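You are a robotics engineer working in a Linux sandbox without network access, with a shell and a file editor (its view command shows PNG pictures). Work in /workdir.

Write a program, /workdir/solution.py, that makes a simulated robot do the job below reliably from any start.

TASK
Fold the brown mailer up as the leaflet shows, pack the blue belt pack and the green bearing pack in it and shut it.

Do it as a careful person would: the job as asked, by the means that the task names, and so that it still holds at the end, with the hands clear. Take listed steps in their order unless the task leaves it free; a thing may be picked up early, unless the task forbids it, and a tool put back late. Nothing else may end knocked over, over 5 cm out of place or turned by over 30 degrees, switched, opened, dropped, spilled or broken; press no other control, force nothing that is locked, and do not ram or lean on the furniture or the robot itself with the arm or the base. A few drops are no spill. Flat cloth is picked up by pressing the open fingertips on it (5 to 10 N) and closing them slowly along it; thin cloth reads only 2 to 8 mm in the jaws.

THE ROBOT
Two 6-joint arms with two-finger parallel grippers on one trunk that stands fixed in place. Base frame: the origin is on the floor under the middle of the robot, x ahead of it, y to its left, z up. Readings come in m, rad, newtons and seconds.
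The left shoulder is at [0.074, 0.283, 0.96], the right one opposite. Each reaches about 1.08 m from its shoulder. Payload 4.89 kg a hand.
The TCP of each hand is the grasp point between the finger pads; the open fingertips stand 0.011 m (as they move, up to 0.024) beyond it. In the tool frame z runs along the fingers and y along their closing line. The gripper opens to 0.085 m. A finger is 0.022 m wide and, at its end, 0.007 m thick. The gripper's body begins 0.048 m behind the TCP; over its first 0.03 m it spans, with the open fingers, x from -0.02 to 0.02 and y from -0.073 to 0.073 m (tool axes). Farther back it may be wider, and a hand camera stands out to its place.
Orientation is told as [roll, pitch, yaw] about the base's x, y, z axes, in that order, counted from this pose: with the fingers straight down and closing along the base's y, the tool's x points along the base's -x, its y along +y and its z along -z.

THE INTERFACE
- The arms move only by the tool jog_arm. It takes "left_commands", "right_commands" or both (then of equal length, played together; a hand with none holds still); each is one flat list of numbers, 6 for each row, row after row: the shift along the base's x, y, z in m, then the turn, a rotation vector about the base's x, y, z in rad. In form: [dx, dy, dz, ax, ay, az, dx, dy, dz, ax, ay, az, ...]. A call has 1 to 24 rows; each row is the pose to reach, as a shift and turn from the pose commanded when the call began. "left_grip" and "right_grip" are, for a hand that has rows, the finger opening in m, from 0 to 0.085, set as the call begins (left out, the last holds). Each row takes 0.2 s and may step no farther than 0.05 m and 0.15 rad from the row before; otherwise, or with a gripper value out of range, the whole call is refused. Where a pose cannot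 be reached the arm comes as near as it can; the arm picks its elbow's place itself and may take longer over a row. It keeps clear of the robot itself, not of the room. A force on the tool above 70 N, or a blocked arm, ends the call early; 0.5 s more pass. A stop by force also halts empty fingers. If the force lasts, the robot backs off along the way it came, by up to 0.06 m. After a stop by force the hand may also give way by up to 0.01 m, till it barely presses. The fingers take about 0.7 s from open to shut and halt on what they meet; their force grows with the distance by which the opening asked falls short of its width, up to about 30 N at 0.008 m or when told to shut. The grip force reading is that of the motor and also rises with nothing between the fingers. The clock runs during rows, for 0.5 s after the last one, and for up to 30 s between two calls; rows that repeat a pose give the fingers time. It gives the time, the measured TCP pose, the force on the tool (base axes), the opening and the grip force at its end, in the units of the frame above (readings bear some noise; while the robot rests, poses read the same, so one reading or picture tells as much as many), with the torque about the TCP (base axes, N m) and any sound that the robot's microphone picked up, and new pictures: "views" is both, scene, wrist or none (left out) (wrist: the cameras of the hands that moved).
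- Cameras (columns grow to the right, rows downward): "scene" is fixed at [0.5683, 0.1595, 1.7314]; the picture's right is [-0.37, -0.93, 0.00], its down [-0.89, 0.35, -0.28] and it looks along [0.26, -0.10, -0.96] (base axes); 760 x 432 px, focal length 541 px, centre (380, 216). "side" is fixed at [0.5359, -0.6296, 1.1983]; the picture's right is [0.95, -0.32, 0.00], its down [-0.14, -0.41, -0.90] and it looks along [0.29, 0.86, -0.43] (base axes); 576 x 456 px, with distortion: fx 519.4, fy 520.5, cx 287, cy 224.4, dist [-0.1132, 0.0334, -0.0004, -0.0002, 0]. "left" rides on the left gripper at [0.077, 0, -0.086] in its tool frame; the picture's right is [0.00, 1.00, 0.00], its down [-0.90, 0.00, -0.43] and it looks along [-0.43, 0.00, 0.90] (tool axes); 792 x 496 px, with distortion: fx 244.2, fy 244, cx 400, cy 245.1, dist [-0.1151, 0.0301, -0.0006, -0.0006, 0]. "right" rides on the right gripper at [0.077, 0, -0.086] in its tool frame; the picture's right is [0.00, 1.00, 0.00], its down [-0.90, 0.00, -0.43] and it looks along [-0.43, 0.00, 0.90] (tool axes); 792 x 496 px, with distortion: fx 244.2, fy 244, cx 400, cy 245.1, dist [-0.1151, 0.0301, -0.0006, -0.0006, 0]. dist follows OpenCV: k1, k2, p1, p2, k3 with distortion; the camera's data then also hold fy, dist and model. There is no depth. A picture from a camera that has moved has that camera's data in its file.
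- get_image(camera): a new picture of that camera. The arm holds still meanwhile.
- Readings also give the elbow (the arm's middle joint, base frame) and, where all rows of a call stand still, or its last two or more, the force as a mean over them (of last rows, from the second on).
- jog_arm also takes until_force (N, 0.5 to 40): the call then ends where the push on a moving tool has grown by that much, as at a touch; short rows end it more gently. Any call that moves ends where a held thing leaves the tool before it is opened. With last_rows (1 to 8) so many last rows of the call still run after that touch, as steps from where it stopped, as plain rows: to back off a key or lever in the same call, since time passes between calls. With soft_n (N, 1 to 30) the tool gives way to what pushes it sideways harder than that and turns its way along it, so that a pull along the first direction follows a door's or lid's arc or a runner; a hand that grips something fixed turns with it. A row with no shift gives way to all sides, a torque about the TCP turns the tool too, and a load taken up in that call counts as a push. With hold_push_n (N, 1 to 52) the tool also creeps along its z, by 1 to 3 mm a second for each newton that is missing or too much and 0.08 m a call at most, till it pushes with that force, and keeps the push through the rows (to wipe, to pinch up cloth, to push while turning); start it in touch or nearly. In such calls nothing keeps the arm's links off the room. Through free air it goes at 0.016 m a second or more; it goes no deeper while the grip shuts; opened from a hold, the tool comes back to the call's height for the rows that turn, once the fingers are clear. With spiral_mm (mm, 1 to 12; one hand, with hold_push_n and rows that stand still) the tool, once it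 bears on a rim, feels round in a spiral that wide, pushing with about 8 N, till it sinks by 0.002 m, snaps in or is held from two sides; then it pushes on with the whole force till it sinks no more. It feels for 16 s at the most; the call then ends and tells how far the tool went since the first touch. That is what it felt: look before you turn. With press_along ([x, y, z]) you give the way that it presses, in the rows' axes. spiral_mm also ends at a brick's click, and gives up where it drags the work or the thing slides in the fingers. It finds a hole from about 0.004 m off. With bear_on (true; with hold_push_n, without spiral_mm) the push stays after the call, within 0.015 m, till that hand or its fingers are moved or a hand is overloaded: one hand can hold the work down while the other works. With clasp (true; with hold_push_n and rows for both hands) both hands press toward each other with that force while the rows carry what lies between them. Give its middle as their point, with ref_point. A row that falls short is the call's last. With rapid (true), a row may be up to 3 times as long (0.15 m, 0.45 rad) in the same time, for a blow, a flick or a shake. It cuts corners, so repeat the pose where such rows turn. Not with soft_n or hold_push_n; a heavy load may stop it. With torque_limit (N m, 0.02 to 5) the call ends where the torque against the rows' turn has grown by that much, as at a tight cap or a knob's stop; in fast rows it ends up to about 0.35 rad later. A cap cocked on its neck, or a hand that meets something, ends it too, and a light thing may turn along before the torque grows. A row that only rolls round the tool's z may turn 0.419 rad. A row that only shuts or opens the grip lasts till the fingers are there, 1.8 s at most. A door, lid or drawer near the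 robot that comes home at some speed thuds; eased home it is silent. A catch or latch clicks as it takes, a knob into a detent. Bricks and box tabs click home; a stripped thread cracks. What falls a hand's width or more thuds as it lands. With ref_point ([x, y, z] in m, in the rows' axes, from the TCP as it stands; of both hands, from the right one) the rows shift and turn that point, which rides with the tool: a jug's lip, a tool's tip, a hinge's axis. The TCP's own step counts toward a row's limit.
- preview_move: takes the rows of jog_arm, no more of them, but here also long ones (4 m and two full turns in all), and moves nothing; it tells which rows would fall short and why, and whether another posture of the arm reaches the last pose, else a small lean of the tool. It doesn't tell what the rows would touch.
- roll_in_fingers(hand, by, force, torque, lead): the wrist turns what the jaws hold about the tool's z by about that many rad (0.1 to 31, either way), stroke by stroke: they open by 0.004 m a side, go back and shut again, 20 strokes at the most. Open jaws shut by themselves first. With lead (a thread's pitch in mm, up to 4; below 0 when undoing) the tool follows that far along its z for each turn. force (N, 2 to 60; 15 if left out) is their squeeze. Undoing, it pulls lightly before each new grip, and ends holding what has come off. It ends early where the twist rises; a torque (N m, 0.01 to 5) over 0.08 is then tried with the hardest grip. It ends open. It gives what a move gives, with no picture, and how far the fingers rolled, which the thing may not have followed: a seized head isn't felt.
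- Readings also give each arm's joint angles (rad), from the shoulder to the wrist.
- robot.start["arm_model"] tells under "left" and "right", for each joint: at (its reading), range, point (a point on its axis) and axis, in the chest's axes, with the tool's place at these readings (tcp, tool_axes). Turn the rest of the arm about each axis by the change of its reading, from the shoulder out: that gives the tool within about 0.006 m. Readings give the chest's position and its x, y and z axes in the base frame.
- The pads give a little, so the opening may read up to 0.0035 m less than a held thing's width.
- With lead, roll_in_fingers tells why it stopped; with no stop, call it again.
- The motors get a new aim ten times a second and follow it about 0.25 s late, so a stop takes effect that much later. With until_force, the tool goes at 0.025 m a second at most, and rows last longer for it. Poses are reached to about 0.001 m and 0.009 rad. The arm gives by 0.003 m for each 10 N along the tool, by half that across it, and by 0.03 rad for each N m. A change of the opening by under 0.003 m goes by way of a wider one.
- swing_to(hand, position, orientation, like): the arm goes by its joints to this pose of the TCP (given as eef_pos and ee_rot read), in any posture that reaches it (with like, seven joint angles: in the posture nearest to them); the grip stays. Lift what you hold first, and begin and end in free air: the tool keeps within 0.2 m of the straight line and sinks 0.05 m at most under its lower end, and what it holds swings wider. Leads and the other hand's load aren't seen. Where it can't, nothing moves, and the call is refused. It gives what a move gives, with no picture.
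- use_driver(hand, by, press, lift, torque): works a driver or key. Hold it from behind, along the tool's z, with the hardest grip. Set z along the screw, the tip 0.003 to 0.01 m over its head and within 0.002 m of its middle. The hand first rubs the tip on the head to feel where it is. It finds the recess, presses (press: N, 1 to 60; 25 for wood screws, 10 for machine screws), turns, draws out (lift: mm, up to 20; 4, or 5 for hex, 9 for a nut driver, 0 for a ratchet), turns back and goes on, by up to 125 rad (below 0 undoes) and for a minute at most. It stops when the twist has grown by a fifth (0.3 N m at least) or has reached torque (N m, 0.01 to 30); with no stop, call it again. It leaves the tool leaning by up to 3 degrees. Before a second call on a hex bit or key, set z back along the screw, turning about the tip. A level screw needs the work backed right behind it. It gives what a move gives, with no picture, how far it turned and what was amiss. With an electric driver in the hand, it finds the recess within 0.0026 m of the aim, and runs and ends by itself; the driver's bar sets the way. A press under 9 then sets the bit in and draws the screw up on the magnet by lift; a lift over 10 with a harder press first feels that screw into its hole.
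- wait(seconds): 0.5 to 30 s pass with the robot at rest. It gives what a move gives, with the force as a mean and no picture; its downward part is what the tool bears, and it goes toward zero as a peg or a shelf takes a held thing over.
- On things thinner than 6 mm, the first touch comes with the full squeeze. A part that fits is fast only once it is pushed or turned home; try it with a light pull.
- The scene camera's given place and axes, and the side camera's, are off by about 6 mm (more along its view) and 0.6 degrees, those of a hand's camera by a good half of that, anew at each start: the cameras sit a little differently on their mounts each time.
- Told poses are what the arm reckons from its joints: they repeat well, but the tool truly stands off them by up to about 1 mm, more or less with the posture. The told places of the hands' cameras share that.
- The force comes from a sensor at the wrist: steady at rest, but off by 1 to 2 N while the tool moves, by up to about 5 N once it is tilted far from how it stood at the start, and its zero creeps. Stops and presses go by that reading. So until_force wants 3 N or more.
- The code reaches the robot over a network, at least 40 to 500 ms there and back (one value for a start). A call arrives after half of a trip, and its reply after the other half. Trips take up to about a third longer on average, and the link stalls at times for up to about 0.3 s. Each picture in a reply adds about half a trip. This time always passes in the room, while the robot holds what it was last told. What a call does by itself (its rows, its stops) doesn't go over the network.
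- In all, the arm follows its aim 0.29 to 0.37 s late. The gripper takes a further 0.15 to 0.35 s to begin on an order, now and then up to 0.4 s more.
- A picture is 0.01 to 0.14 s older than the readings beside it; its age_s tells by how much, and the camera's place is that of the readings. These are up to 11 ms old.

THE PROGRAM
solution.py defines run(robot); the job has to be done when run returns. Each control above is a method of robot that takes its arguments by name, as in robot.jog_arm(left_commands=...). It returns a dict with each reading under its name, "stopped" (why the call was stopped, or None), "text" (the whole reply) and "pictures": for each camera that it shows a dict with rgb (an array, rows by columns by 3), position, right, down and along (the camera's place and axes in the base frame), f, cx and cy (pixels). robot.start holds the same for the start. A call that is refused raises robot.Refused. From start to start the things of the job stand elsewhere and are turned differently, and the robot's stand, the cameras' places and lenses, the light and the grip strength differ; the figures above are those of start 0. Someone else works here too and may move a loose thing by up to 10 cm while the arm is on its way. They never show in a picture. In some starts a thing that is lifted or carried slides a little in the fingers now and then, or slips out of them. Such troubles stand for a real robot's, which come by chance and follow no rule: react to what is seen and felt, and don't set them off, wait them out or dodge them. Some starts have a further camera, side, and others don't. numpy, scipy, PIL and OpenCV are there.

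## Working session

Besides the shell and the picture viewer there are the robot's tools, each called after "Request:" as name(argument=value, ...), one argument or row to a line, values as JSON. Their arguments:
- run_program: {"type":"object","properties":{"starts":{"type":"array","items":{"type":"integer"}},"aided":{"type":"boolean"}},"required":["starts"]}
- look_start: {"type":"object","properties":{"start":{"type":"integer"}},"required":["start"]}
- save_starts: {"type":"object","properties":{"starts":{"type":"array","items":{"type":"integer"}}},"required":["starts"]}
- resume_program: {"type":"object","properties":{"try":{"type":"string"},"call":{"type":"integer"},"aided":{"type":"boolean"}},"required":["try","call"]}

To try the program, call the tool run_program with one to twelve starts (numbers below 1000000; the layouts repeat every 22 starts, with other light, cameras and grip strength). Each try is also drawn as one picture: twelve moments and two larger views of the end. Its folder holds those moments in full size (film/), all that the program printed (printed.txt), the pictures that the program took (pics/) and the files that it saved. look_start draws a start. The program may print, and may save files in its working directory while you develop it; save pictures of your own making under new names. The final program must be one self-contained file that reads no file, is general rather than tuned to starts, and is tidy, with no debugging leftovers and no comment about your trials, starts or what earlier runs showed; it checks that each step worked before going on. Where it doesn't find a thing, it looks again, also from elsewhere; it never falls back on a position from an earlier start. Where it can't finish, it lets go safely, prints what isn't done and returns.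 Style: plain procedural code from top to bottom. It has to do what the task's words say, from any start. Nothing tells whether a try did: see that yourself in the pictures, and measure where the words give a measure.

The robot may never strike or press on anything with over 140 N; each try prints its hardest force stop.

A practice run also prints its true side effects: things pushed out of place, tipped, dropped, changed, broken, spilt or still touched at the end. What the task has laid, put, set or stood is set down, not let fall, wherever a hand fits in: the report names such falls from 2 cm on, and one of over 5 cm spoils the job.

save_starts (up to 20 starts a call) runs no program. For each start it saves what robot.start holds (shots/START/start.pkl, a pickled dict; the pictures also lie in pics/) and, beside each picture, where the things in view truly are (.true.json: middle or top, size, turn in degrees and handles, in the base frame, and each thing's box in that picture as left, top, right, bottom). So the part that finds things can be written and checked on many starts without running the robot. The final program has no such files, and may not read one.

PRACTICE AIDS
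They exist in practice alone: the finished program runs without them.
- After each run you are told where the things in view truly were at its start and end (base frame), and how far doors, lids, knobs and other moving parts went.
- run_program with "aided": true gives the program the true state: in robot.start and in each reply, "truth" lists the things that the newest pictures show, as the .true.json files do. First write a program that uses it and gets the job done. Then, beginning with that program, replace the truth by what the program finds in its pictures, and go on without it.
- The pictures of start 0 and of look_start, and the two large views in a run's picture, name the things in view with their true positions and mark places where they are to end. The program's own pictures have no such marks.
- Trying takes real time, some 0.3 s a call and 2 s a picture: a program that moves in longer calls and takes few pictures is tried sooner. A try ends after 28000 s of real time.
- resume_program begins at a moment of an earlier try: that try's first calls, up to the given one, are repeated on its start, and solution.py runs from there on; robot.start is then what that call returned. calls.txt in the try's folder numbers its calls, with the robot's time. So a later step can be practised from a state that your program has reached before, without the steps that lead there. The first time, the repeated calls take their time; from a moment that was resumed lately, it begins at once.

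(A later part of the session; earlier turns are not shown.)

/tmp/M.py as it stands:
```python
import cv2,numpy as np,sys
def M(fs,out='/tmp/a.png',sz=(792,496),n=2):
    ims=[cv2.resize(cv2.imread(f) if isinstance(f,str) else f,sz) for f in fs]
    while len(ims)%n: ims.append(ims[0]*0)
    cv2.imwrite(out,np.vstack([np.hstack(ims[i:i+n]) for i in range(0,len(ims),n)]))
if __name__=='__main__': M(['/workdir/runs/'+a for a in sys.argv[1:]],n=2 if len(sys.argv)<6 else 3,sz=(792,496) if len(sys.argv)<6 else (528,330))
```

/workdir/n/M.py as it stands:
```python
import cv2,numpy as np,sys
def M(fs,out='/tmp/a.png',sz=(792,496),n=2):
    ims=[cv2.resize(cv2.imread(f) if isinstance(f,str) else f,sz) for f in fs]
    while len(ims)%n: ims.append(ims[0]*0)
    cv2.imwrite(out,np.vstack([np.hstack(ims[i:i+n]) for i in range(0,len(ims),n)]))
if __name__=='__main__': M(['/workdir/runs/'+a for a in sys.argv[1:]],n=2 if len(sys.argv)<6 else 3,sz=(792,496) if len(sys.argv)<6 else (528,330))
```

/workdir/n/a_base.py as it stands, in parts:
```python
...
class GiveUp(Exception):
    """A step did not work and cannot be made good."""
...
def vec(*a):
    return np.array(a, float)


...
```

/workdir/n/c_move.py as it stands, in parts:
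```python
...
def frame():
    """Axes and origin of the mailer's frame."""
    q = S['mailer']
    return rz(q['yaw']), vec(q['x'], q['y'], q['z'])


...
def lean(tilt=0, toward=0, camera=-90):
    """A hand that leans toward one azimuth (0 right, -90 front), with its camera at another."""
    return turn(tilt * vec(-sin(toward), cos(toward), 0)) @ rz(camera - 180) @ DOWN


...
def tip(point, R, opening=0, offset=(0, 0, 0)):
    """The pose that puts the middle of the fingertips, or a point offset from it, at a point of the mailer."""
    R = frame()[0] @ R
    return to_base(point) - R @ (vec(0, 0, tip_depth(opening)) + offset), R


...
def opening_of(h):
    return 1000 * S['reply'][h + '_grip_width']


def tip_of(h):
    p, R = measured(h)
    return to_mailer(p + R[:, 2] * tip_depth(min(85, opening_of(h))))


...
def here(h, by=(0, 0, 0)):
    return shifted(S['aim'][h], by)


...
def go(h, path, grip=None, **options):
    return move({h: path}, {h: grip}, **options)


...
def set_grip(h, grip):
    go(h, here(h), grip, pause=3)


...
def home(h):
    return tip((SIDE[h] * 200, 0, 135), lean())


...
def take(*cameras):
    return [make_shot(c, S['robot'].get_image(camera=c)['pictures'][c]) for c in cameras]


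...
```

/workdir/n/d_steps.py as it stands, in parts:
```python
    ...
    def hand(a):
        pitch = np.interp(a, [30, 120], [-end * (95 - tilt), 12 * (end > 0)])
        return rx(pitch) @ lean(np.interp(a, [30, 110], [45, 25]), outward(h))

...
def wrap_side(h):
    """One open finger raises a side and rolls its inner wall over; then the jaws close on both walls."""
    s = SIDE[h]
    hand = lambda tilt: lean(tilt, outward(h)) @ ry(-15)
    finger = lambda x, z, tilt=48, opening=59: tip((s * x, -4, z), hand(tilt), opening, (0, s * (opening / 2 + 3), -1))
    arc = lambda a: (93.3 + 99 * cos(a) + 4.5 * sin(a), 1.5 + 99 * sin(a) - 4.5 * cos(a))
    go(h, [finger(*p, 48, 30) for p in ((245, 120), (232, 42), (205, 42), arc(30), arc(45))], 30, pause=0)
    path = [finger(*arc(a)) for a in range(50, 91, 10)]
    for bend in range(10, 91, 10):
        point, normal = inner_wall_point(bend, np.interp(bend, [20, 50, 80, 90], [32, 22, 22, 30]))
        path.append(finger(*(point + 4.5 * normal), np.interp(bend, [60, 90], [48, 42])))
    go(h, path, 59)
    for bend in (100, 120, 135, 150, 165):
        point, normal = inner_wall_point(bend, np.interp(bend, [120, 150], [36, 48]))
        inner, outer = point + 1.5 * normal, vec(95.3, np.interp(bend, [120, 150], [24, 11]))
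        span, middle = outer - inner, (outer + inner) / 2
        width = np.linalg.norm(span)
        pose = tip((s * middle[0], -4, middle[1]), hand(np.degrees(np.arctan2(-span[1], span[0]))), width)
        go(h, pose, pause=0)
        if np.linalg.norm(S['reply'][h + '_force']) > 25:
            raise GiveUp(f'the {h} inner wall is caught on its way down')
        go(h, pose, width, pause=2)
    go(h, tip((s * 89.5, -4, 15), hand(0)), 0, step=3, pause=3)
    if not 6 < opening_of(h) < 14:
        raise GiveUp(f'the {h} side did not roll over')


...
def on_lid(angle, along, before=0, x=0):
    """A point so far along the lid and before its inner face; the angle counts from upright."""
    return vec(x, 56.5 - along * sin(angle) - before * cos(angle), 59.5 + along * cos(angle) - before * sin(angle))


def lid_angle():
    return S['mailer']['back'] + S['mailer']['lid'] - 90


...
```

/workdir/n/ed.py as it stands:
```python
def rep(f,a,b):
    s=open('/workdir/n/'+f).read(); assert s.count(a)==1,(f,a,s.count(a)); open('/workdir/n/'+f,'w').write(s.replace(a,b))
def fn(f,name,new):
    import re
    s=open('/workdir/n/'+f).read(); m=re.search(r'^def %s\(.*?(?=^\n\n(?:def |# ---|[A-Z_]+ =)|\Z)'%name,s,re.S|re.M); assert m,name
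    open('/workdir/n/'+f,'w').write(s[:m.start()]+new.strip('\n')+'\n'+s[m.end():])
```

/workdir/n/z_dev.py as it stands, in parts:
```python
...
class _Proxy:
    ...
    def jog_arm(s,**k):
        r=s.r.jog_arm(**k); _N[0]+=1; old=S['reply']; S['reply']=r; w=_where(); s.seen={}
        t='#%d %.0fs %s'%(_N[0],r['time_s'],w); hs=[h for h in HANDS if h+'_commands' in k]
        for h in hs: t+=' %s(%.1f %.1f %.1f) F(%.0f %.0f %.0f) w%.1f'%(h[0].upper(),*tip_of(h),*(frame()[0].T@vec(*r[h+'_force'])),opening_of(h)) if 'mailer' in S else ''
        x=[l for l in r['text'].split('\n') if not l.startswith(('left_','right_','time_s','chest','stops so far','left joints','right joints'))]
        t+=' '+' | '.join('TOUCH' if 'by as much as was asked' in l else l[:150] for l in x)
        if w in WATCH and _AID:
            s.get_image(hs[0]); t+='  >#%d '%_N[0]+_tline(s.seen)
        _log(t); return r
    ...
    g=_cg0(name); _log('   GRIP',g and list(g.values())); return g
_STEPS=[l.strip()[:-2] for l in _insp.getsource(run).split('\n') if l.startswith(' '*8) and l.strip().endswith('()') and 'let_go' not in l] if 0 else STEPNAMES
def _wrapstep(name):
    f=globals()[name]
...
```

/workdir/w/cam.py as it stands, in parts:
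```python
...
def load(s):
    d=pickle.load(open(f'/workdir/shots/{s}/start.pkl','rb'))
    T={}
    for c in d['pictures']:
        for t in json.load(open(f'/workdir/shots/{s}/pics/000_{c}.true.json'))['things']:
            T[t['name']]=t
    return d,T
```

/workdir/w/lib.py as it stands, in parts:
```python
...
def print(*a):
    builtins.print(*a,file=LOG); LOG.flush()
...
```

View /tmp/a.png

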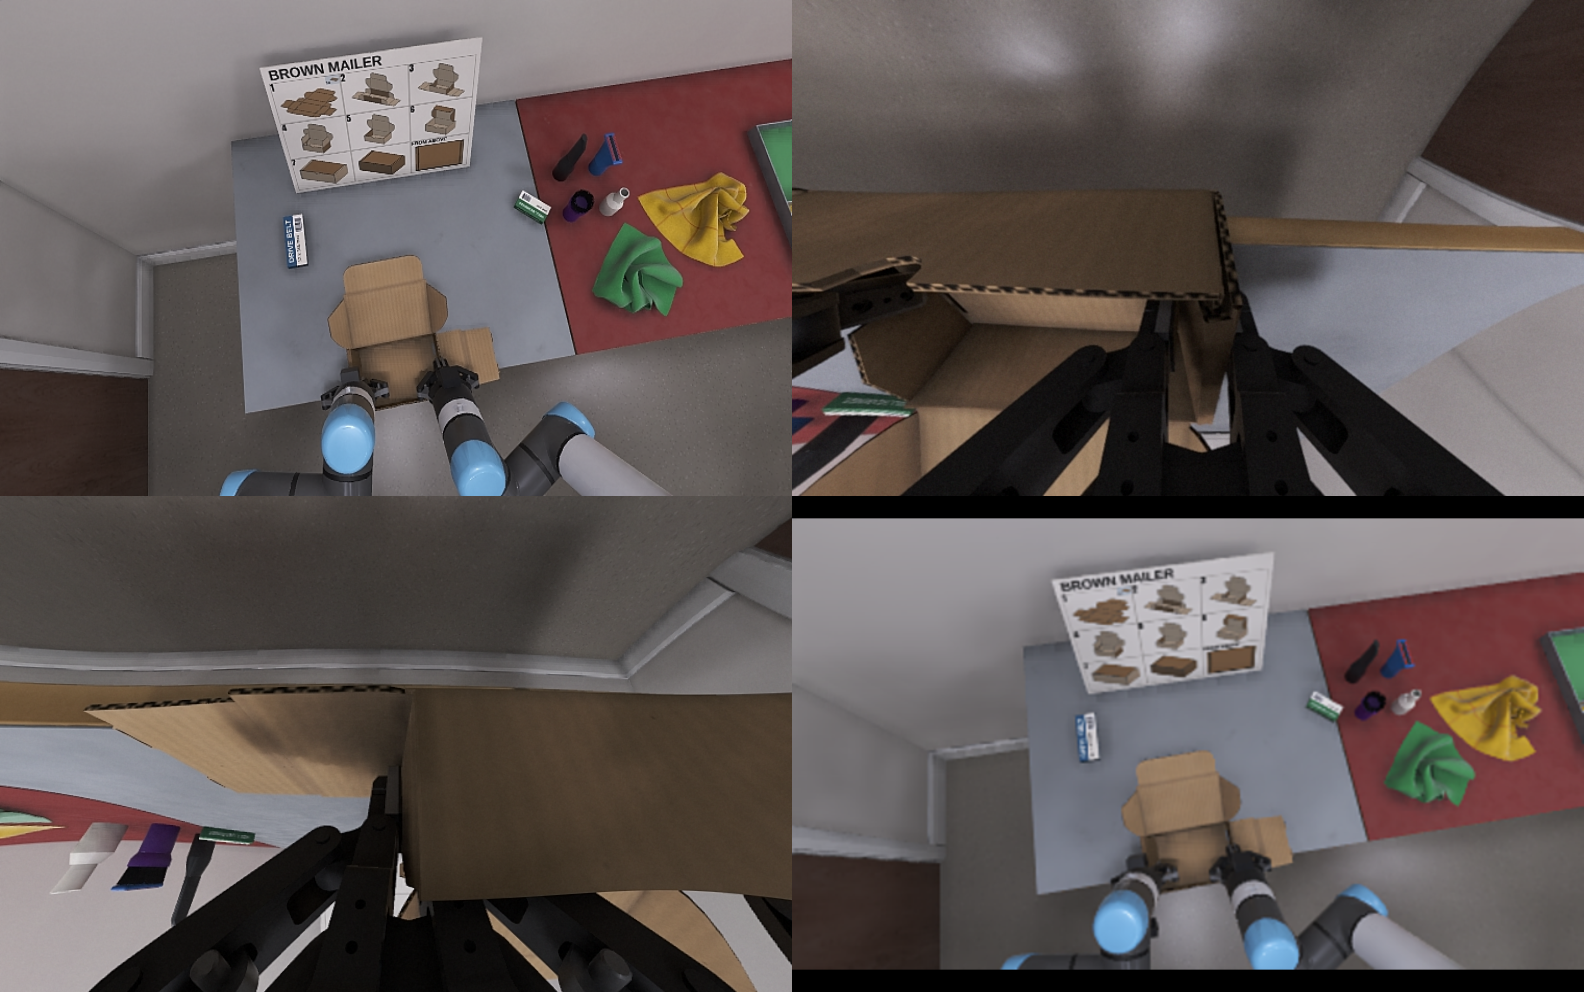

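```bash
cd /workdir && ./lg 043_start10 '== crease_lid' 90; ls runs/043_start10 | tail -22 | tr '\n' ' '; echo; ./lg 043_start14 '== shut' 40
```

```text
/workdir/runs/043_start10
== crease_lid call 198 edge 65.4 0.2
#199 426s hold_box R(97.7 -42.6 66.6) F(-1 1 0) w0.0 
#200 427s bear/hold_box R(98.0 -42.5 58.0) F(0 1 2) w0.0 TOUCH
#201 429s pres/hold_box R(97.2 -42.2 57.6) F(1 -6 17) w0.0 
#202 434s take_lid L(0.7 175.6 133.7) F(0 -1 -0) w60.1 
#203 437s take_lid L(0.2 28.0 176.5) F(-0 0 0) w60.5 
#204 439s take_lid L(0.4 56.4 158.6) F(0 -0 3) w24.5 
#205 441s take_lid L(0.4 56.1 157.8) F(0 -0 4) w3.2 
#206 442s ease/crease_wings R(97.9 -42.5 64.7) F(-1 1 0) w0.0 
#207 446s crease_wings R(150.6 -39.9 135.7) F(-4 -4 0) w0.0 
#208 448s crease_wings R(144.8 44.8 124.0) F(-3 -5 0) w0.0 
#209 452s crease_wings R(50.2 35.9 123.9) F(-3 -6 -1) w0.0 
#210 454s crease_wings R(48.2 46.8 123.6) F(-3 -5 0) w0.0 TOUCH
#211 456s crease_wings R(56.7 -22.8 123.1) F(-3 -3 -0) w0.0 
#212 459s crease_wings R(-145.4 44.4 123.8) F(-4 -4 0) w0.0 
#213 463s crease_wings R(-49.6 35.7 123.5) F(-5 -6 0) w0.0 
#214 464s crease_wings R(-47.5 47.6 123.9) F(-4 -8 -0) w0.0 
#215 466s crease_wings R(-55.6 -22.8 123.5) F(-4 -4 0) w0.0 
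#216 471s crease_wings R(200.3 0.1 135.2) F(-1 -1 0) w0.0 
#217 475s hold_box R(98.9 -29.9 66.1) F(-0 0 0) w0.0 
#218 476s bear/hold_box R(98.9 -29.4 57.4) F(0 1 1) w0.0 TOUCH
#219 479s pres/hold_box R(98.1 -29.5 57.1) F(1 -4 17) w0.0 
#220 481s crease_flap L(0.4 56.9 158.3) F(-0 -0 1) w11.9 
#221 482s crease_flap L(0.6 57.2 174.2) F(-0 -1 -1) w11.9 
#222 484s crease_flap L(0.6 56.9 174.6) F(-0 -0 1) w2.9 
#223 488s crease_flap L(-0.0 152.1 117.1) F(-1 3 0) w2.9 
#224 491s crease_flap L(-0.3 23.6 166.7) F(-0 0 -6) w2.9 
#225 492s crease_flap L(-0.0 61.1 171.9) F(-1 -3 -6) w2.9 
#226 494s crease_flap L(-0.1 59.2 172.8) F(-1 -1 -6) w40.0 
#227 499s crease_flap L(-199.9 0.7 137.8) F(1 -0 1) w40.0 
#228 501s ease/free_box R(98.9 -30.3 63.7) F(-0 0 -1) w0.0 
#229 505s free_box R(199.8 0.6 135.5) F(-1 -1 -0) w0.0 
   LOOK #231 crease_lid ok=1 a=1.00 (676 79 -90.0) off(-0.9 0.3 0.3 t0)
== shut call 231 edge 67.5 0.4
#232 511s hold_box R(97.7 -15.0 67.1) F(-0 1 0) w0.0 
#233 512s bear/hold_box R(97.7 -14.5 58.0) F(-0 0 1) w0.0 TOUCH
#234 514s pres/hold_box R(97.3 -14.4 57.6) F(0 -4 18) w0.0 
#235 519s shut_lid L(-19.7 41.5 153.9) F(0 -0 1) w85.3 
#236 522s shut_lid L(-19.8 -51.1 112.0) F(-1 0 2) w78.5 
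#237 524s shut_lid L(-19.8 -51.2 109.1) F(-0 1 2) w70.9 
#238 527s shut_lid L(-19.6 -6.3 80.8) F(1 -4 2) w71.3 
#239 531s shut_lid L(-19.7 -37.1 66.2) F(-0 0 4) w70.6 
#240 533s shut_lid L(-19.8 -33.3 60.4) F(-2 5 15) w73.1 
#241 538s shut_lid L(-199.7 0.8 144.5) F(0 -0 1) w69.8 
#242 539s ease/free_box R(97.8 -14.9 64.0) F(-1 0 -0) w0.0 
#243 543s free_box R(200.3 0.1 135.5) F(-1 -0 1) w0.0 
   LOOK #245 is_shut ok=1 a=0.79 (675 80 -88.8) off(-0.9 -0.4 0.3 t0)
GIVE UP GiveUp("the lid's left wing is outside")
off(-0.9 -0.4 0.3 t0) lw=91 rw=91
#249 548s let_go L(-199.3 6.1 151.6) F(0 -1 0) w85.0 
#250 554s let_go L(-199.8 -14.5 271.3) F(-0 -1 -0) w85.0 
#251 556s let_go R(201.2 -2.9 137.8) F(-1 0 0) w20.2 
#252 562s let_go R(201.0 -23.8 257.2) F(-1 -0 -0) w20.2 
END cpu 20
Not done, the mailer is not packed and shut: the lid's left wing is outside.
d184_right.png d186_right.png d188_right.png d195_left.png d196_right.png d197_left.png d198_right.png d230_left.png d231_right.png d244_left.png d245_right.png d246_scene.png d247_left.png d248_right.png data.pkl film film.png log.txt pics printed.txt solution.py states.txt 
/workdir/runs/043_start14
== shut call 215 edge 66.0 1.8
#216 482s hold_box R(97.4 -15.0 66.2) F(-1 -1 -0) w0.0 
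#217 484s bear/hold_box R(97.6 -15.1 58.8) F(-1 -1 0) w0.0 TOUCH
#218 486s pres/hold_box R(97.6 -14.6 58.3) F(-1 -6 18) w0.0 
#219 491s shut_lid L(-19.8 39.8 153.7) F(-1 0 1) w85.3 
#220 494s shut_lid L(-19.7 -52.5 112.3) F(-0 1 2) w78.3 
#221 496s shut_lid L(-19.7 -52.7 109.5) F(-1 2 1) w70.8 
#222 498s shut_lid L(-19.4 -7.9 80.7) F(1 -2 2) w71.3 
#223 502s shut_lid L(-19.7 -36.7 66.7) F(0 3 4) w70.5 
#224 504s shut_lid L(-19.6 -35.6 56.9) F(-1 1 11) w71.6 
#225 505s shut_lid L(-19.8 -37.7 70.9) F(-1 1 2) w69.6 stopped in row 3 (left hand): the held thing left the tool
#226 510s shut_lid L(-199.6 -0.9 143.0) F(-0 0 -0) w69.6 
#227 511s ease/free_box R(97.8 -15.2 64.4) F(-1 -1 -1) w0.0 
#228 515s free_box R(200.6 0.7 135.4) F(-1 -1 -1) w0.0 
   LOOK #230 is_shut ok=1 a=0.95 (668 159 -84.6) off(-0.4 1.3 -0.2 t0)
END cpu 19
The mailer is folded, packed and shut.
```

```bash
cd /workdir && python3 n/M.py 043_start10/d230_left.png 043_start10/d231_right.png 043_start10/d244_left.png 043_start10/d245_right.png;  for r in runs/04[123]_*; do b=$(basename $r); grep -q "== shut" $r/log.txt || continue; echo -n "$b "; grep -B1 "== shut" $r/log.txt | grep -oE "off.*" | sed -E 's/ (lt|rt|li|ri)=[0-9()]+//g' | tr '\n' ' '; grep -E "shut_lid" $r/log.txt | awk 'NR>=4&&NR<=6{print $4,$5,$6,$7,$8,$9,$10}' | tr '\n' '|'; echo; done; python3 - <<'E'
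import pickle
D=pickle.load(open('/workdir/runs/043_start10/data.pkl','rb'))
for d in D[-7:]: print(d['n'],d['c'],[(t['name'][13:],t.get('now')) for t in d['truth'] if 'mailer' in t['name']])
E
```

```text
041_start0 off(-1.9 -0.2 -0.2 t0) rw=7(90) L(-19.8 -6.5 78.2) F(1 -3 2) w70.7|L(-20.0 -35.6 65.5) F(1 4 4) w71.0|L(-20.1 -33.3 56.8) F(-1 3 13) w73.0|
041_start11 off(1.2 -2.0 -0.4 t0) lw=96(90) L(-20.2 -6.9 80.2) F(0 -3 2) w71.3|L(-19.8 -36.8 66.4) F(-1 3 4) w71.3|L(-19.9 -34.7 56.9) F(-2 2 10) w71.9|
041_start3 off(0.2 0.7 0.3 t0) L(-19.7 -6.1 80.0) F(1 -3 2) w70.8|L(-19.6 -36.4 65.5) F(-1 3 3) w70.8|L(-19.5 -34.1 56.9) F(-1 3 11) w71.6|
042_start18 off(2.2 -1.7 -0.9 t0) L(-20.5 -6.3 80.7) F(1 -4 2) w71.4|L(-21.6 -35.7 66.5) F(0 2 4) w71.8|L(-21.3 -34.8 57.0) F(-0 2 9) w72.5|
042_start19 off(-1.1 0.2 0.2 t0) L(-19.9 -6.1 78.7) F(0 -2 1) w71.3|L(-20.2 -35.1 65.5) F(0 3 2) w70.7|L(-20.1 -33.0 56.3) F(-0 4 11) w71.9|
042_start2 off(-1.0 0.1 -0.3 t0) L(-19.7 -6.0 81.1) F(1 -2 2) w71.3|L(-19.6 -36.3 66.3) F(0 3 3) w70.9|L(-19.6 -33.7 57.4) F(-2 5 10) w71.6|
042_start4 off(-1.0 1.1 0.0 t0) L(-19.6 -5.8 80.1) F(1 -3 1) w70.5|L(-19.8 -36.1 65.9) F(1 3 2) w70.5|L(-19.6 -34.6 56.0) F(-1 2 10) w71.6|
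042_start5 off(1.3 0.6 0.0 t0) L(-20.4 -6.3 81.2) F(0 -3 2) w70.8|L(-20.7 -35.8 66.6) F(-1 2 4) w70.8|L(-20.6 -34.4 56.6) F(-1 1 11) w71.6|
042_start6 off(-0.3 0.9 -0.1 t0) L(-19.6 -6.5 80.7) F(2 -3 3) w70.3|L(-19.2 -37.3 65.5) F(1 2 2) w70.3|L(-19.4 -35.5 56.7) F(0 3 11) w71.6|
042_start7 off(-0.2 -1.3 -0.2 t0) L(-19.9 -5.5 81.2) F(2 -3 2) w71.4|L(-20.6 -35.5 66.6) F(1 2 3) w71.0|L(-20.6 -32.9 57.7) F(-0 3 10) w72.2|
042_start8 off(-0.6 1.0 -0.3 t0) L(-19.6 -6.4 78.9) F(2 -3 3) w71.2|L(-19.3 -36.2 64.4) F(0 2 3) w70.7|L(-19.2 -34.1 56.5) F(0 3 13) w72.0|
043_start0 off(-1.3 2.2 0.6 t0) L(-20.5 -6.0 80.4) F(0 -4 1) w71.0|L(-20.2 -37.3 65.1) F(2 0 1) w70.4|L(-20.3 -34.4 56.4) F(1 2 10) w72.0|
043_start1 off(0.6 -0.0 -0.4 t0) L(-19.5 -5.5 80.6) F(-1 -3 2) w71.2|L(-19.4 -35.6 65.3) F(0 2 4) w69.9|L(-19.4 -34.2 56.7) F(-0 2 10) w70.7|
043_start10 off(-0.9 0.3 0.3 t0) L(-19.6 -6.3 80.8) F(1 -4 2) w71.3|L(-19.7 -37.1 66.2) F(-0 0 4) w70.6|L(-19.8 -33.3 60.4) F(-2 5 15) w73.1|
043_start14 off(-0.1 0.5 -0.0 t0) L(-19.4 -7.9 80.7) F(1 -2 2) w71.3|L(-19.7 -36.7 66.7) F(0 3 4) w70.5|L(-19.6 -35.6 56.9) F(-1 1 11) w71.6|
043_start15 off(-0.2 1.2 -0.1 t0) L(-20.0 -7.5 79.1) F(-1 -3 1) w71.3|L(-20.3 -37.1 65.7) F(-1 3 4) w70.7|L(-20.4 -35.7 56.4) F(-1 1 10) w72.4|
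043_start16 off(2.3 1.1 -0.7 t0) L(-19.4 -6.5 80.8) F(-0 -3 1) w70.4|L(-19.9 -36.1 66.1) F(1 3 3) w70.7|L(-20.1 -34.7 57.1) F(-1 2 9) w71.3|
043_start2 off(-1.0 -1.0 -0.0 t0) L(-19.4 -7.1 80.9) F(-1 -3 2) w71.3|L(-19.4 -36.9 67.1) F(-0 3 3) w71.3|L(-19.7 -35.8 56.7) F(-1 2 10) w71.9|
043_start20 off(2.5 -1.7 -0.1 t0) L(-20.1 -6.2 79.3) F(-0 -3 1) w71.6|L(-20.5 -36.3 65.0) F(-1 2 3) w70.8|L(-20.2 -33.7 58.0) F(-0 -2 6) w71.6|
043_start21 off(-1.4 0.4 -0.3 t0) L(-20.5 -6.6 81.1) F(1 -2 1) w71.2|L(-20.9 -37.4 66.1) F(0 3 2) w70.4|L(-20.9 -35.2 56.8) F(-1 2 9) w71.2|
043_start6 off(-0.8 1.4 -0.0 t0) L(-20.2 -5.9 79.8) F(1 -3 2) w70.8|L(-20.3 -36.0 64.8) F(1 2 4) w70.3|L(-20.3 -33.6 56.2) F(0 3 12) w72.0|
230 left [('', None), ('inside', None), ('left lid wing', 90.9), ('right lid wing', 91.4), ('left wall top', 92.6), ('right wall top', 92.9), ('left outer wall', 89.5), ('right outer wall', 89.5), ('left inner wall', 86.7), ('left front ear', 89.5), ('left back ear', 89.5), ('right inner wall', 86.4), ('right front ear', 89.5), ('right back ear', 89.5)]
231 right [('', None), ('inside', None), ('left lid wing', 90.9), ('right lid wing', 91.4), ('left wall top', 92.6), ('right wall top', 92.9), ('left outer wall', 89.5), ('right outer wall', 89.5), ('left inner wall', 86.7), ('left front ear', 89.5), ('left back ear', 89.5), ('right inner wall', 86.4), ('right front ear', 89.5), ('right back ear', 89.5)]
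244 left [('', None), ('inside', None), ('left lid wing', 90.8), ('right lid wing', 91.3), ('left wall top', 92.3), ('right wall top', 92.9), ('left outer wall', 89.5), ('right outer wall', 89.5), ('left inner wall', 87.0), ('left back ear', 89.5), ('right inner wall', 86.3), ('right front ear', 89.5), ('left front ear', 89.5), ('right back ear', 89.5)]
245 right [('', None), ('inside', None), ('left lid wing', 90.8), ('right lid wing', 91.3), ('left wall top', 92.3), ('right wall top', 92.9), ('left outer wall', 89.5), ('right outer wall', 89.5), ('left inner wall', 87.0), ('left back ear', 89.5), ('right inner wall', 86.3), ('right front ear', 89.5), ('left front ear', 89.5), ('right back ear', 89.5)]
246 scene [('', None), ('inside', None), ('left lid wing', 90.8), ('right lid wing', 91.3), ('left wall top', 92.3), ('right wall top', 92.9), ('left outer wall', 89.5), ('right outer wall', 89.5), ('left inner wall', 87.0), ('left back ear', 89.5), ('right inner wall', 86.3), ('right front ear', 89.5), ('left front ear', 89.5), ('right back ear', 89.5)]
247 left [('', None), ('inside', None), ('left lid wing', 90.8), ('right lid wing', 91.3), ('left wall top', 92.3), ('right wall top', 92.9), ('left outer wall', 89.5), ('right outer wall', 89.5), ('left inner wall', 87.0), ('left back ear', 89.5), ('right inner wall', 86.3), ('right front ear', 89.5), ('left front ear', 89.5), ('right back ear', 89.5)]
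248 right [('', None), ('inside', None), ('left lid wing', 90.8), ('right lid wing', 91.3), ('left wall top', 92.3), ('right wall top', 92.9), ('left outer wall', 89.5), ('right outer wall', 89.5), ('left inner wall', 87.0), ('left back ear', 89.5), ('right inner wall', 86.3), ('right front ear', 89.5), ('left front ear', 89.5), ('right back ear', 89.5)]
```

View /tmp/a.png

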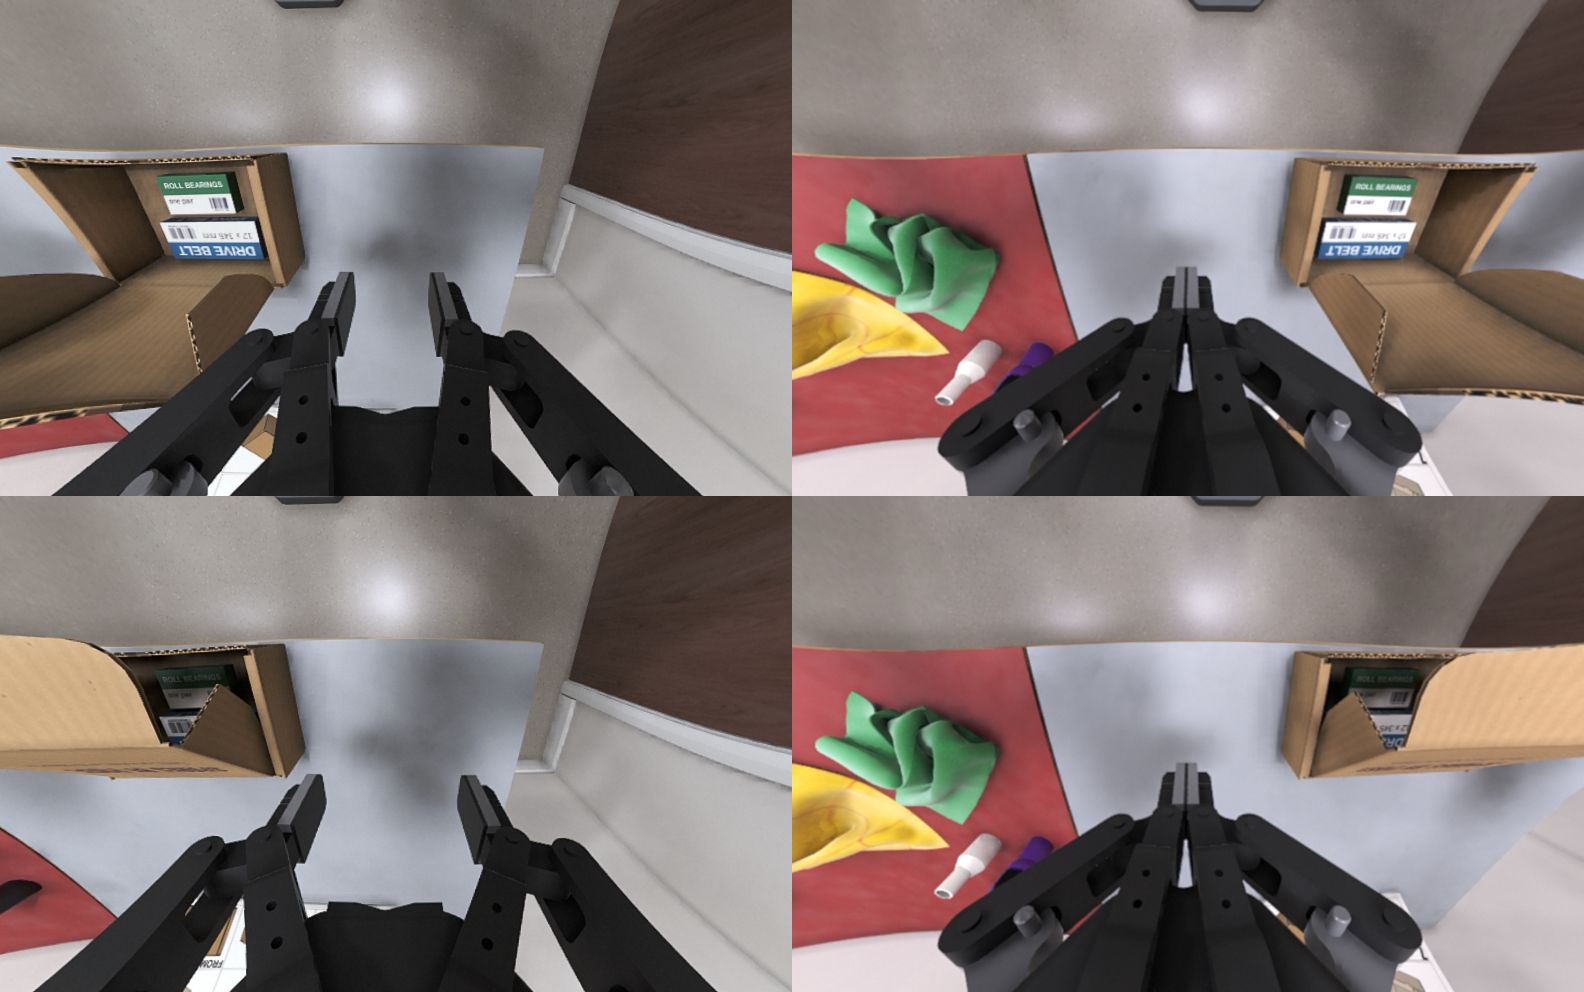

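```bash
cd /workdir && python3 - <<'E'
import pickle
D=pickle.load(open('/workdir/runs/043_start10/data.pkl','rb'))
for d in D:
    if d['n'] in(110,111,196,231,246): print(d['n'],d['c'],len(d['truth']),[t['name'].replace('brown mailer','') for t in d['truth']])
print([t for t in D[-3]['truth'] if t['name'] in('brown mailer','brown mailer inside')])
E
grep -E "PACK" runs/043_start10/log.txt | tail -4; ls runs/043_start10/film
```

```text
196 right 16 ['', 'blue belt pack', ' inside', 'green bearing pack', ' left wall top', ' left lid wing', ' right wall top', ' right lid wing', ' left outer wall', ' right outer wall', ' left inner wall', ' left front ear', ' right inner wall', ' left back ear', ' right front ear', ' right back ear']
231 right 16 ['', 'blue belt pack', ' inside', 'green bearing pack', ' left lid wing', ' right lid wing', ' left wall top', ' right wall top', ' left outer wall', ' right outer wall', ' left inner wall', ' left front ear', ' left back ear', ' right inner wall', ' right front ear', ' right back ear']
246 scene 16 ['', 'blue belt pack', ' inside', 'green bearing pack', ' left lid wing', ' right lid wing', ' left wall top', ' right wall top', ' left outer wall', ' right outer wall', ' left inner wall', ' left back ear', ' right inner wall', ' right front ear', ' left front ear', ' right back ear']
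[{'name': 'brown mailer', 'centre': [0.675, 0.081, 0.741], 'size': [0.186, 0.113, 0.003], 'yaw': -88.0, 'tilt': 0, 'foot_top_z': [0.74, 0.743]}, {'name': 'brown mailer inside', 'top': [0.679, 0.081, 0.743], 'size': [0.142, 0.086], 'yaw': -88.0}]
   PACK green 2 0.42 (225 25) 21 true (224 27 8) 21
   PACK green 1 0.39 (225 25) 21 true (224 27 8) 21
   PACK green 1 0.38 (225 25) 21 true (224 27 8) 21
   PACK green 2 0.41 (2 -20) 0 true (-1 -18 11) 0
00_0s.png
01_21s.png
02_49s.png
03_83s.png
04_110s.png
05_139s.png
06_178s.png
07_226s.png
08_283s.png
09_378s.png
10_471s.png
11_562s.png
```

```bash
cd /workdir && python3 - <<'E'
exec(open('/workdir/n/ed.py').read())
s=open('mk').read()
s=s.replace("s+='\\nSTEPNAMES","s+=(open(o['x']).read() if 'x' in o else '')+'\\nSTEPNAMES")
open('mk','w').write(s)
rep('d_steps.py',"""    go(h, tip((s * 89.5, -4, 15), hand(0)), 0, step=3, pause=3)
    if not 6 < opening_of(h) < 14:
        raise GiveUp(f'the {h} side did not roll over')
""","""    jaws = lambda z, tilt=0: tip((s * 89.5, -4, z), hand(tilt))
    for z in (15, 9, 9):
        go(h, jaws(z), 0, step=3, pause=3)
        for rocking in (jaws(z + 4), jaws(z + 2, 10), jaws(z + 2, -6), jaws(z + 2)):
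            if opening_of(h) > 14:
                go(h, rocking, step=3, pause=2)
        if 6 < opening_of(h) < 14:
            return
        set_grip(h, 24)
        go(h, jaws(9))
    raise GiveUp(f'the {h} side did not roll over')
""")
rep('z_dev.py',"w%.1f'%(h[0].upper(),*tip_of(h),*(frame()[0].T@vec(*r[h+'_force'])),opening_of(h))","w%.1f/%.0f'%(h[0].upper(),*tip_of(h),*(frame()[0].T@vec(*r[h+'_force'])),opening_of(h),r[h+'_grip_force'])")
E
./mk resume=043_start17:roll_left stop=roll_right
```

```text
UNDEFINED _AID in jog_arm
UNDEFINED _AID in _look
resume 043_start17 call 88
```

Request:
resume_program(
  try="043_start17",
  call=88,
  aided=true,
)

```text
start 17: the program ran to its end; ended at 269 s after 24 calls; force stops 0; side effects: mailer left side is still touched; mailer left roll is still touched; mailer left inner is still touched; picture: runs/044_start17/film.png
truly, at the start (base frame, m): brown mailer middle [0.767, 0.057, 0.741], turned -119.0 degrees; blue belt pack middle [0.936, 0.29, 0.748], turned 0.0 degrees; brown mailer inside top [0.77, 0.055, 0.743], turned -119.0 degrees; green bearing pack middle [0.927, -0.266, 0.748], turned 49.0 degrees; brown mailer right inner wall middle [0.675, -0.106, 0.741], turned to 0.0 degrees (shut 90.0, open 0.0); brown mailer right wall top middle [0.691, -0.078, 0.741], turned to 0.0 degrees (shut 90.0, open 0.0); brown mailer right outer wall middle [0.706, -0.05, 0.741], turned to -0.0 degrees (shut 90.0, open 0.0); brown mailer right back ear middle [0.784, -0.085, 0.741], turned to 0.0 degrees (shut 90.0, open 0.0); brown mailer right front ear middle [0.637, -0.002, 0.741], turned to -0.0 degrees (shut 90.0, open 0.0); brown mailer right lid wing middle [0.864, -0.117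, 0.741], turned to 0.0 degrees (shut 90.0, open 0.0); green cloth middle [0.738, -0.449, 0.755], its own corners [[0.784, -0.405, 0.741], [0.672, -0.436, 0.741], [0.655, -0.507, 0.741], [0.863, -0.476, 0.741]], 30% lying open; brown mailer left front ear middle [0.749, 0.198, 0.741], turned to -0.0 degrees (shut 90.0, open 0.0); purple dusting nozzle middle [0.902, -0.355, 0.779], turned -90.0 degrees; brown mailer front wall middle [0.692, 0.099, 0.741], turned to 0.0 degrees (shut 90.0, open 0.0); brown mailer back wall middle [0.841, 0.015, 0.741], turned to -0.0 degrees (shut 90.0, open 0.0); brown mailer lid middle [0.914, -0.026, 0.741], turned to -0.0 degrees (shut 90.0, open 0.0)
truly, at the end (base frame, m): brown mailer middle [0.639, 0.097, 0.742], turned -89.0 degrees; blue belt pack middle [0.936, 0.29, 0.748], turned 0.0 degrees; brown mailer inside top [0.643, 0.097, 0.743], turned -89.0 degrees; green bearing pack middle [0.927, -0.266, 0.748], turned 49.0 degrees; brown mailer left outer wall middle [0.637, 0.191, 0.771], turned to 90.0 degrees (shut 90.0, open 0.0); brown mailer left inner wall middle [0.637, 0.184, 0.771], turned to 86.9 degrees (shut 90.0, open 0.0); brown mailer left back ear middle [0.668, 0.188, 0.77], turned to 89.6 degrees (shut 90.0, open 0.0); brown mailer left wall top middle [0.637, 0.187, 0.8], turned to 93.6 degrees (shut 90.0, open 0.0); brown mailer left front ear middle [0.603, 0.187, 0.771], turned to 89.5 degrees (shut 90.0, open 0.0); brown mailer back wall middle [0.694, 0.098, 0.772], turned to 91.2 degrees (shut 90.0, open 0.0); brown mailer left lid wing middle [0.727, 0.195, 0.846], turned to 45.2 degrees (shut 90.0, open 0.0); brown mailer front wall middle [0.579, 0.097, 0.77], turned to 85.4 degrees (shut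 90.0, open 0.0); brown mailer lid middle [0.737, 0.099, 0.834], turned to -55.2 degrees (shut 90.0, open 0.0); brown mailer right lid wing middle [0.729, 0.003, 0.848], turned to 51.5 degrees (shut 90.0, open 0.0); brown mailer right inner wall middle [0.641, -0.089, 0.742], turned to -0.0 degrees (shut 90.0, open 0.0); brown mailer right wall top middle [0.641, -0.058, 0.742], turned to 0.0 degrees (shut 90.0, open 0.0)
truly, parts that move: brown mailer right inner wall turns from 90 (shut) to 0 (open) degrees: 0 at the start, 0 to 0 on the way, -0 at the end; brown mailer right wall top turns from 90 (shut) to 0 (open) degrees: 0 at the start, 0 to 0 on the way, 0 at the end; brown mailer right outer wall turns from 90 (shut) to 0 (open) degrees: -0 at the start, -0 to 1 on the way, 0.3 at the end; brown mailer right back ear turns from 90 (shut) to 0 (open) degrees: 0 at the start, -20.5 to 159.3 on the way, 83.1 at the end; brown mailer right front ear turns from 90 (shut) to 0 (open) degrees: -0 at the start, -14.3 to 156.7 on the way, 83.9 at the end; brown mailer right lid wing turns from 90 (shut) to 0 (open) degrees: 0 at the start, 0 to 79.9 on the way, 51.5 at the end; brown mailer left front ear turns from 90 (shut) to 0 (open) degrees: -0 at the start, -14.3 to 163.8 on the way, 89.5 at the end; brown mailer front wall turns from 90 (shut) to 0 (open) degrees: 0 at the start, -0.8 to 140.5 on the way, 85.4 at the end
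```

```bash
cd /workdir && ./lg 044_start17 . 40; cat > /tmp/x2.py <<'E'

def shut_lid():
    R = lean(camera=-180)
    rear = lambda y, z: tip((-20, y - 35, z), R, 70)
    behind = lambda lid, below: rear(*on_lid(lid, 109.5 - below, -1.5)[1:])
    start = lid_angle()
    _, y, z = on_lid(start, 109.5)
    go('left', [tip((-170, 30, 225), R), rear(y + 14, max(z + 52, 200)), rear(y + 14, z - 22)], 85)
    go('left', [behind(a, 22) for a in np.linspace(start, 58, 8)], 78)
    go('left', here('left'), 70, pause=2); take('left')
    for p in ((58,36),(58,50),(58,63),(58,76)):
        go('left', behind(*p), step=8); take('left')
    for p in ((62, 76), (66, 74), (72, 70), (76, 58), (82, 52), (88, 50)):
        go('left', behind(*p), step=4); take('left')
    go('left', rear(-2, 50), until_force=14, pause=0); take('left')
    go('left', [rear(-2, 130), tip((-170, -10, 200), R), home('left')])
E
./mk resume=043_start10:shut x=/tmp/x2.py
```

```text
/workdir/runs/044_start17
== roll_left call 88 edge 29.1 1.2
#89 222s wrap_side L(-178.1 -3.9 54.2) F(1 2 1) w30.0/0 
#90 226s wrap_side L(-81.7 -4.2 46.5) F(-0 2 2) w59.2/1 
#91 227s wrap_side L(-74.3 -5.0 41.9) F(-0 1 2) w59.2/0 
#92 230s wrap_side L(-74.0 -4.4 41.8) F(2 1 2) w55.6/1 
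#93 231s wrap_side L(-76.5 -4.8 37.3) F(0 2 3) w55.6/1 
#94 233s wrap_side L(-75.0 -4.7 35.4) F(4 1 3) w46.4/1 
#95 234s wrap_side L(-76.5 -5.2 26.4) F(1 1 3) w46.0/0 
#96 236s wrap_side L(-75.9 -4.5 26.0) F(2 0 3) w42.8/1 
#97 238s wrap_side L(-78.5 -4.7 17.3) F(2 -0 3) w42.4/0 
#98 240s wrap_side L(-78.4 -4.7 16.1) F(3 1 1) w36.0/1 
#99 241s wrap_side L(-84.3 -5.1 13.8) F(2 1 1) w36.0/1 
#100 243s wrap_side L(-83.3 -5.3 13.2) F(3 1 0) w25.2/6 
#101 246s wrap_side L(-89.3 -5.3 15.6) F(1 0 3) w18.9/14 
#102 248s wrap_side L(-89.9 -4.8 18.7) F(2 1 -2) w9.2/16 
#103 250s latch_side L(-90.0 -4.6 19.4) F(0 0 0) w12.3/0 
#104 252s latch_side L(-89.5 33.8 34.2) F(1 1 1) w12.3/0 
#105 254s latch_side L(-89.9 33.2 22.8) F(2 0 5) w12.3/0 TOUCH
#106 256s latch_side L(-90.1 33.2 22.9) F(1 1 2) w9.6/8 
#107 258s pres/latch_side L(-89.9 33.1 20.4) F(-0 0 26) w9.6/9 heard: click, click
#108 260s latch_side R(90.9 5.6 9.7) F(1 -1 -1) w24.1/0 
#109 263s pres/latch_side L(-89.6 32.6 18.7) F(-1 -2 44) w9.6/8 
#110 265s pres/latch_side L(-89.6 32.7 19.2) F(3 -1 10) w9.6/21 
#111 269s free_ears R(199.8 -0.4 136.6) F(-1 -0 0) w24.1/0 
   LOOK #112 roll_left ok=1 a=0.82 (636 96 -88.8) off(-1.1 2.5 -0.4 t1) front=85 back=91 lid=-55(-52) lw=45 rw=52(54)
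== roll_right call 112 edge 27.6 1.3
END cpu 1
UNDEFINED _AID in jog_arm
UNDEFINED _AID in _look
resume 043_start10 call 231
```

Request:
resume_program(
  try="043_start10",
  call=231,
  aided=true,
)

```text
start 10: the program ran to its end; ended at 579 s after 42 calls; force stops 0; side effects: none; picture: runs/045_start10/film.png
truly, at the start (base frame, m): brown mailer middle [0.734, 0.095, 0.741], turned -89.0 degrees; blue belt pack middle [0.884, 0.345, 0.748], turned -12.0 degrees; brown mailer inside top [0.738, 0.095, 0.743], turned -89.0 degrees; green bearing pack middle [0.975, -0.192, 0.748], turned 111.0 degrees; brown mailer right front ear middle [0.653, -0.022, 0.741], turned to -0.0 degrees (shut 90.0, open 0.0); brown mailer right inner wall middle [0.738, -0.092, 0.741], turned to 0.0 degrees (shut 90.0, open 0.0); brown mailer left inner wall middle [0.731, 0.281, 0.741], turned to 0.0 degrees (shut 90.0, open 0.0); brown mailer left front ear middle [0.648, 0.208, 0.741], turned to -0.0 degrees (shut 90.0, open 0.0); brown mailer right wall top middle [0.737, -0.06, 0.741], turned to 0.0 degrees (shut 90.0, open 0.0); brown mailer left wall top middle [0.731, 0.249, 0.741], turned to 0.0 degrees (shut 90.0, open 0.0); brown mailer right outer wall middle [0.737, -0.028, 0.741], turned to -0.0 degrees (shut 90.0, open 0.0); brown mailer left outer wall middle [0.732, 0.217, 0.741], turned to -0.0 degrees (shut 90.0, open 0.0); brown mailer front wall middle [0.649, 0.093, 0.741], turned to 0.0 degrees (shut 90.0, open 0.0); brown mailer left back ear middle [0.816, 0.211, 0.741], turned to 0.0 degrees (shut 90.0, open 0.0); brown mailer right back ear middle [0.821, -0.019, 0.741], turned to 0.0 degrees (shut 90.0, open 0.0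); green cloth middle [0.738, -0.449, 0.755], its own corners [[0.784, -0.405, 0.741], [0.672, -0.436, 0.741], [0.655, -0.507, 0.741], [0.863, -0.476, 0.741]], 30% lying open
truly, at the end (base frame, m): brown mailer middle [0.675, 0.081, 0.741], turned -88.0 degrees; blue belt pack middle [0.703, 0.082, 0.751], turned -89.0 degrees; brown mailer inside top [0.679, 0.081, 0.743], turned -88.0 degrees; green bearing pack middle [0.652, 0.08, 0.751], turned 91.0 degrees; brown mailer left lid wing middle [0.673, 0.163, 0.825], turned to 90.8 degrees (shut 90.0, open 0.0); brown mailer right lid wing middle [0.678, 0.0, 0.825], turned to 91.3 degrees (shut 90.0, open 0.0); brown mailer left wall top middle [0.672, 0.171, 0.799], turned to 92.3 degrees (shut 90.0, open 0.0); brown mailer tuck flap middle [0.628, 0.08, 0.875], turned to 51.6 degrees (shut 90.0, open 0.0); brown mailer right wall top middle [0.677, -0.009, 0.799], turned to 93.0 degrees (shut 90.0, open 0.0); brown mailer lid middle [0.691, 0.082, 0.839], turned to 43.1 degrees (shut 90.0, open 0.0); brown mailer left outer wall middle [0.672, 0.175, 0.771], turned to 89.5 degrees (shut 90.0, open 0.0); brown mailer left front ear middle [0.638, 0.17, 0.771], turned to 89.5 degrees (shut 90.0, open 0.0); brown mailer left inner wall middle [0.672, 0.168, 0.771], turned to 87.0 degrees (shut 90.0, open 0.0); brown mailer right outer wall middle [0.677, -0.012, 0.771], turned to 89.5 degrees (shut 90.0, open 0.0); brown mailer right front ear middle [0.644, -0.01, 0.771], turned to 89.5 degrees (shut 90.0, open 0.0); brown mailer right inner wall middle [0.677, -0.005, 0.771], turned to 86.3 degrees (shut 90.0, open 0.0)
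truly, parts that move: brown mailer right front ear turns from 90 (shut) to 0 (open) degrees: -0 at the start, -15.5 to 158.1 on the way, 89.5 at the end; brown mailer right inner wall turns from 90 (shut) to 0 (open) degrees: 0 at the start, 0 to 109.4 on the way, 86.3 at the end; brown mailer left inner wall turns from 90 (shut) to 0 (open) degrees: 0 at the start, 0 to 108.8 on the way, 87 at the end; brown mailer left front ear turns from 90 (shut) to 0 (open) degrees: -0 at the start, -15.5 to 161.6 on the way, 89.5 at the end; brown mailer right wall top turns from 90 (shut) to 0 (open) degrees: 0 at the start, 0 to 98.9 on the way, 93 at the end; brown mailer left wall top turns from 90 (shut) to 0 (open) degrees: 0 at the start, 0 to 98.4 on the way, 92.3 at the end; brown mailer right outer wall turns from 90 (shut) to 0 (open) degrees: -0 at the start, -0 to 90.4 on the way, 89.5 at the end; brown mailer left outer wall turns from 90 (shut) to 0 (open) degrees: -0 at the start, -0 to 90.4 on the way, 89.5 at the end
Not done, the mailer is not packed and shut: the lid's right wing is outside.
```

```bash
cd /workdir && ./lg 045_start10 . 40; python3 - <<'E'
import cv2,numpy as np,glob
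fs=sorted(glob.glob('/workdir/runs/045_start10/d*_left.png'))[:12]
ims=[]
for f in fs:
    im=cv2.imread(f)[100:430,140:668]; cv2.putText(im,f[-13:-9],(5,20),0,0.7,(0,255,255),2); ims.append(cv2.convertScaleAbs(im,alpha=1.3))
cv2.imwrite('/tmp/a.png',np.vstack([np.hstack(ims[i:i+3]) for i in range(0,12,3)]))
E
```

```text
/workdir/runs/045_start10
== shut call 231 edge 67.5 0.4
#232 510s hold_box R(98.1 -14.8 66.7) F(-0 0 0) w0.0/15 
#233 512s bear/hold_box R(98.0 -14.1 57.9) F(1 -0 2) w0.0/18 TOUCH
#234 514s pres/hold_box R(97.4 -14.1 57.5) F(0 -4 18) w0.0/18 
#235 518s shut_lid L(-19.9 41.4 153.9) F(0 -0 1) w85.3/0 
#236 521s shut_lid L(-19.6 -51.5 111.9) F(-0 0 2) w78.5/0 
#237 523s shut_lid L(-19.5 -51.6 108.9) F(0 1 2) w70.9/1 
#239 525s shut_lid L(-19.4 -39.5 102.2) F(1 -0 2) w70.9/0 
#241 528s shut_lid L(-19.7 -27.7 94.8) F(1 -0 2) w70.9/1 
#243 530s shut_lid L(-19.6 -17.2 87.5) F(1 -1 2) w70.9/1 
#245 532s shut_lid L(-19.7 -6.5 80.9) F(-0 -3 2) w70.9/2 
#247 534s shut_lid L(-19.9 -7.1 79.4) F(-1 -2 3) w71.3/2 
#249 536s shut_lid L(-19.8 -9.0 78.5) F(-0 2 3) w72.0/5 
#251 538s shut_lid L(-19.6 -13.3 77.5) F(0 4 3) w72.4/6 
#253 541s shut_lid L(-19.8 -26.6 76.2) F(-1 2 3) w71.3/3 
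#255 543s shut_lid L(-19.8 -30.0 74.5) F(-1 -2 2) w70.6/2 stopped in row 3 (left hand): the held thing left the tool
#256 545s shut_lid L(-20.2 -34.4 69.9) F(0 1 2) w70.9/2 
#258 547s shut_lid L(-20.0 -36.1 65.7) F(0 3 5) w71.3/3 
#260 549s shut_lid L(-20.2 -33.0 61.5) F(0 -0 4) w71.6/2 TOUCH
#262 554s shut_lid L(-200.0 0.4 142.0) F(-1 0 1) w70.9/0 
#263 556s ease/free_box R(98.2 -14.5 64.1) F(-0 0 -0) w0.0/15 
#264 560s free_box R(200.5 0.1 135.2) F(-1 -0 0) w0.0/15 
   LOOK #266 is_shut ok=1 a=0.73 (675 80 -88.6) off(-1.1 -0.3 0.2 t0)
GIVE UP GiveUp("the lid's right wing is outside")
off(-1.1 -0.3 0.2 t0) lw=91 rw=91
#270 565s let_go L(-199.0 6.5 148.7) F(-0 -0 -0) w85.3/0 
#271 571s let_go L(-199.7 -13.0 268.7) F(-0 -0 -0) w85.3/0 
#272 573s let_go R(201.0 -3.8 137.5) F(-1 -0 0) w20.2/0 
#273 579s let_go R(199.9 -24.0 256.9) F(-1 -0 0) w20.2/0 
END cpu 4
Not done, the mailer is not packed and shut: the lid's right wing is outside.
```

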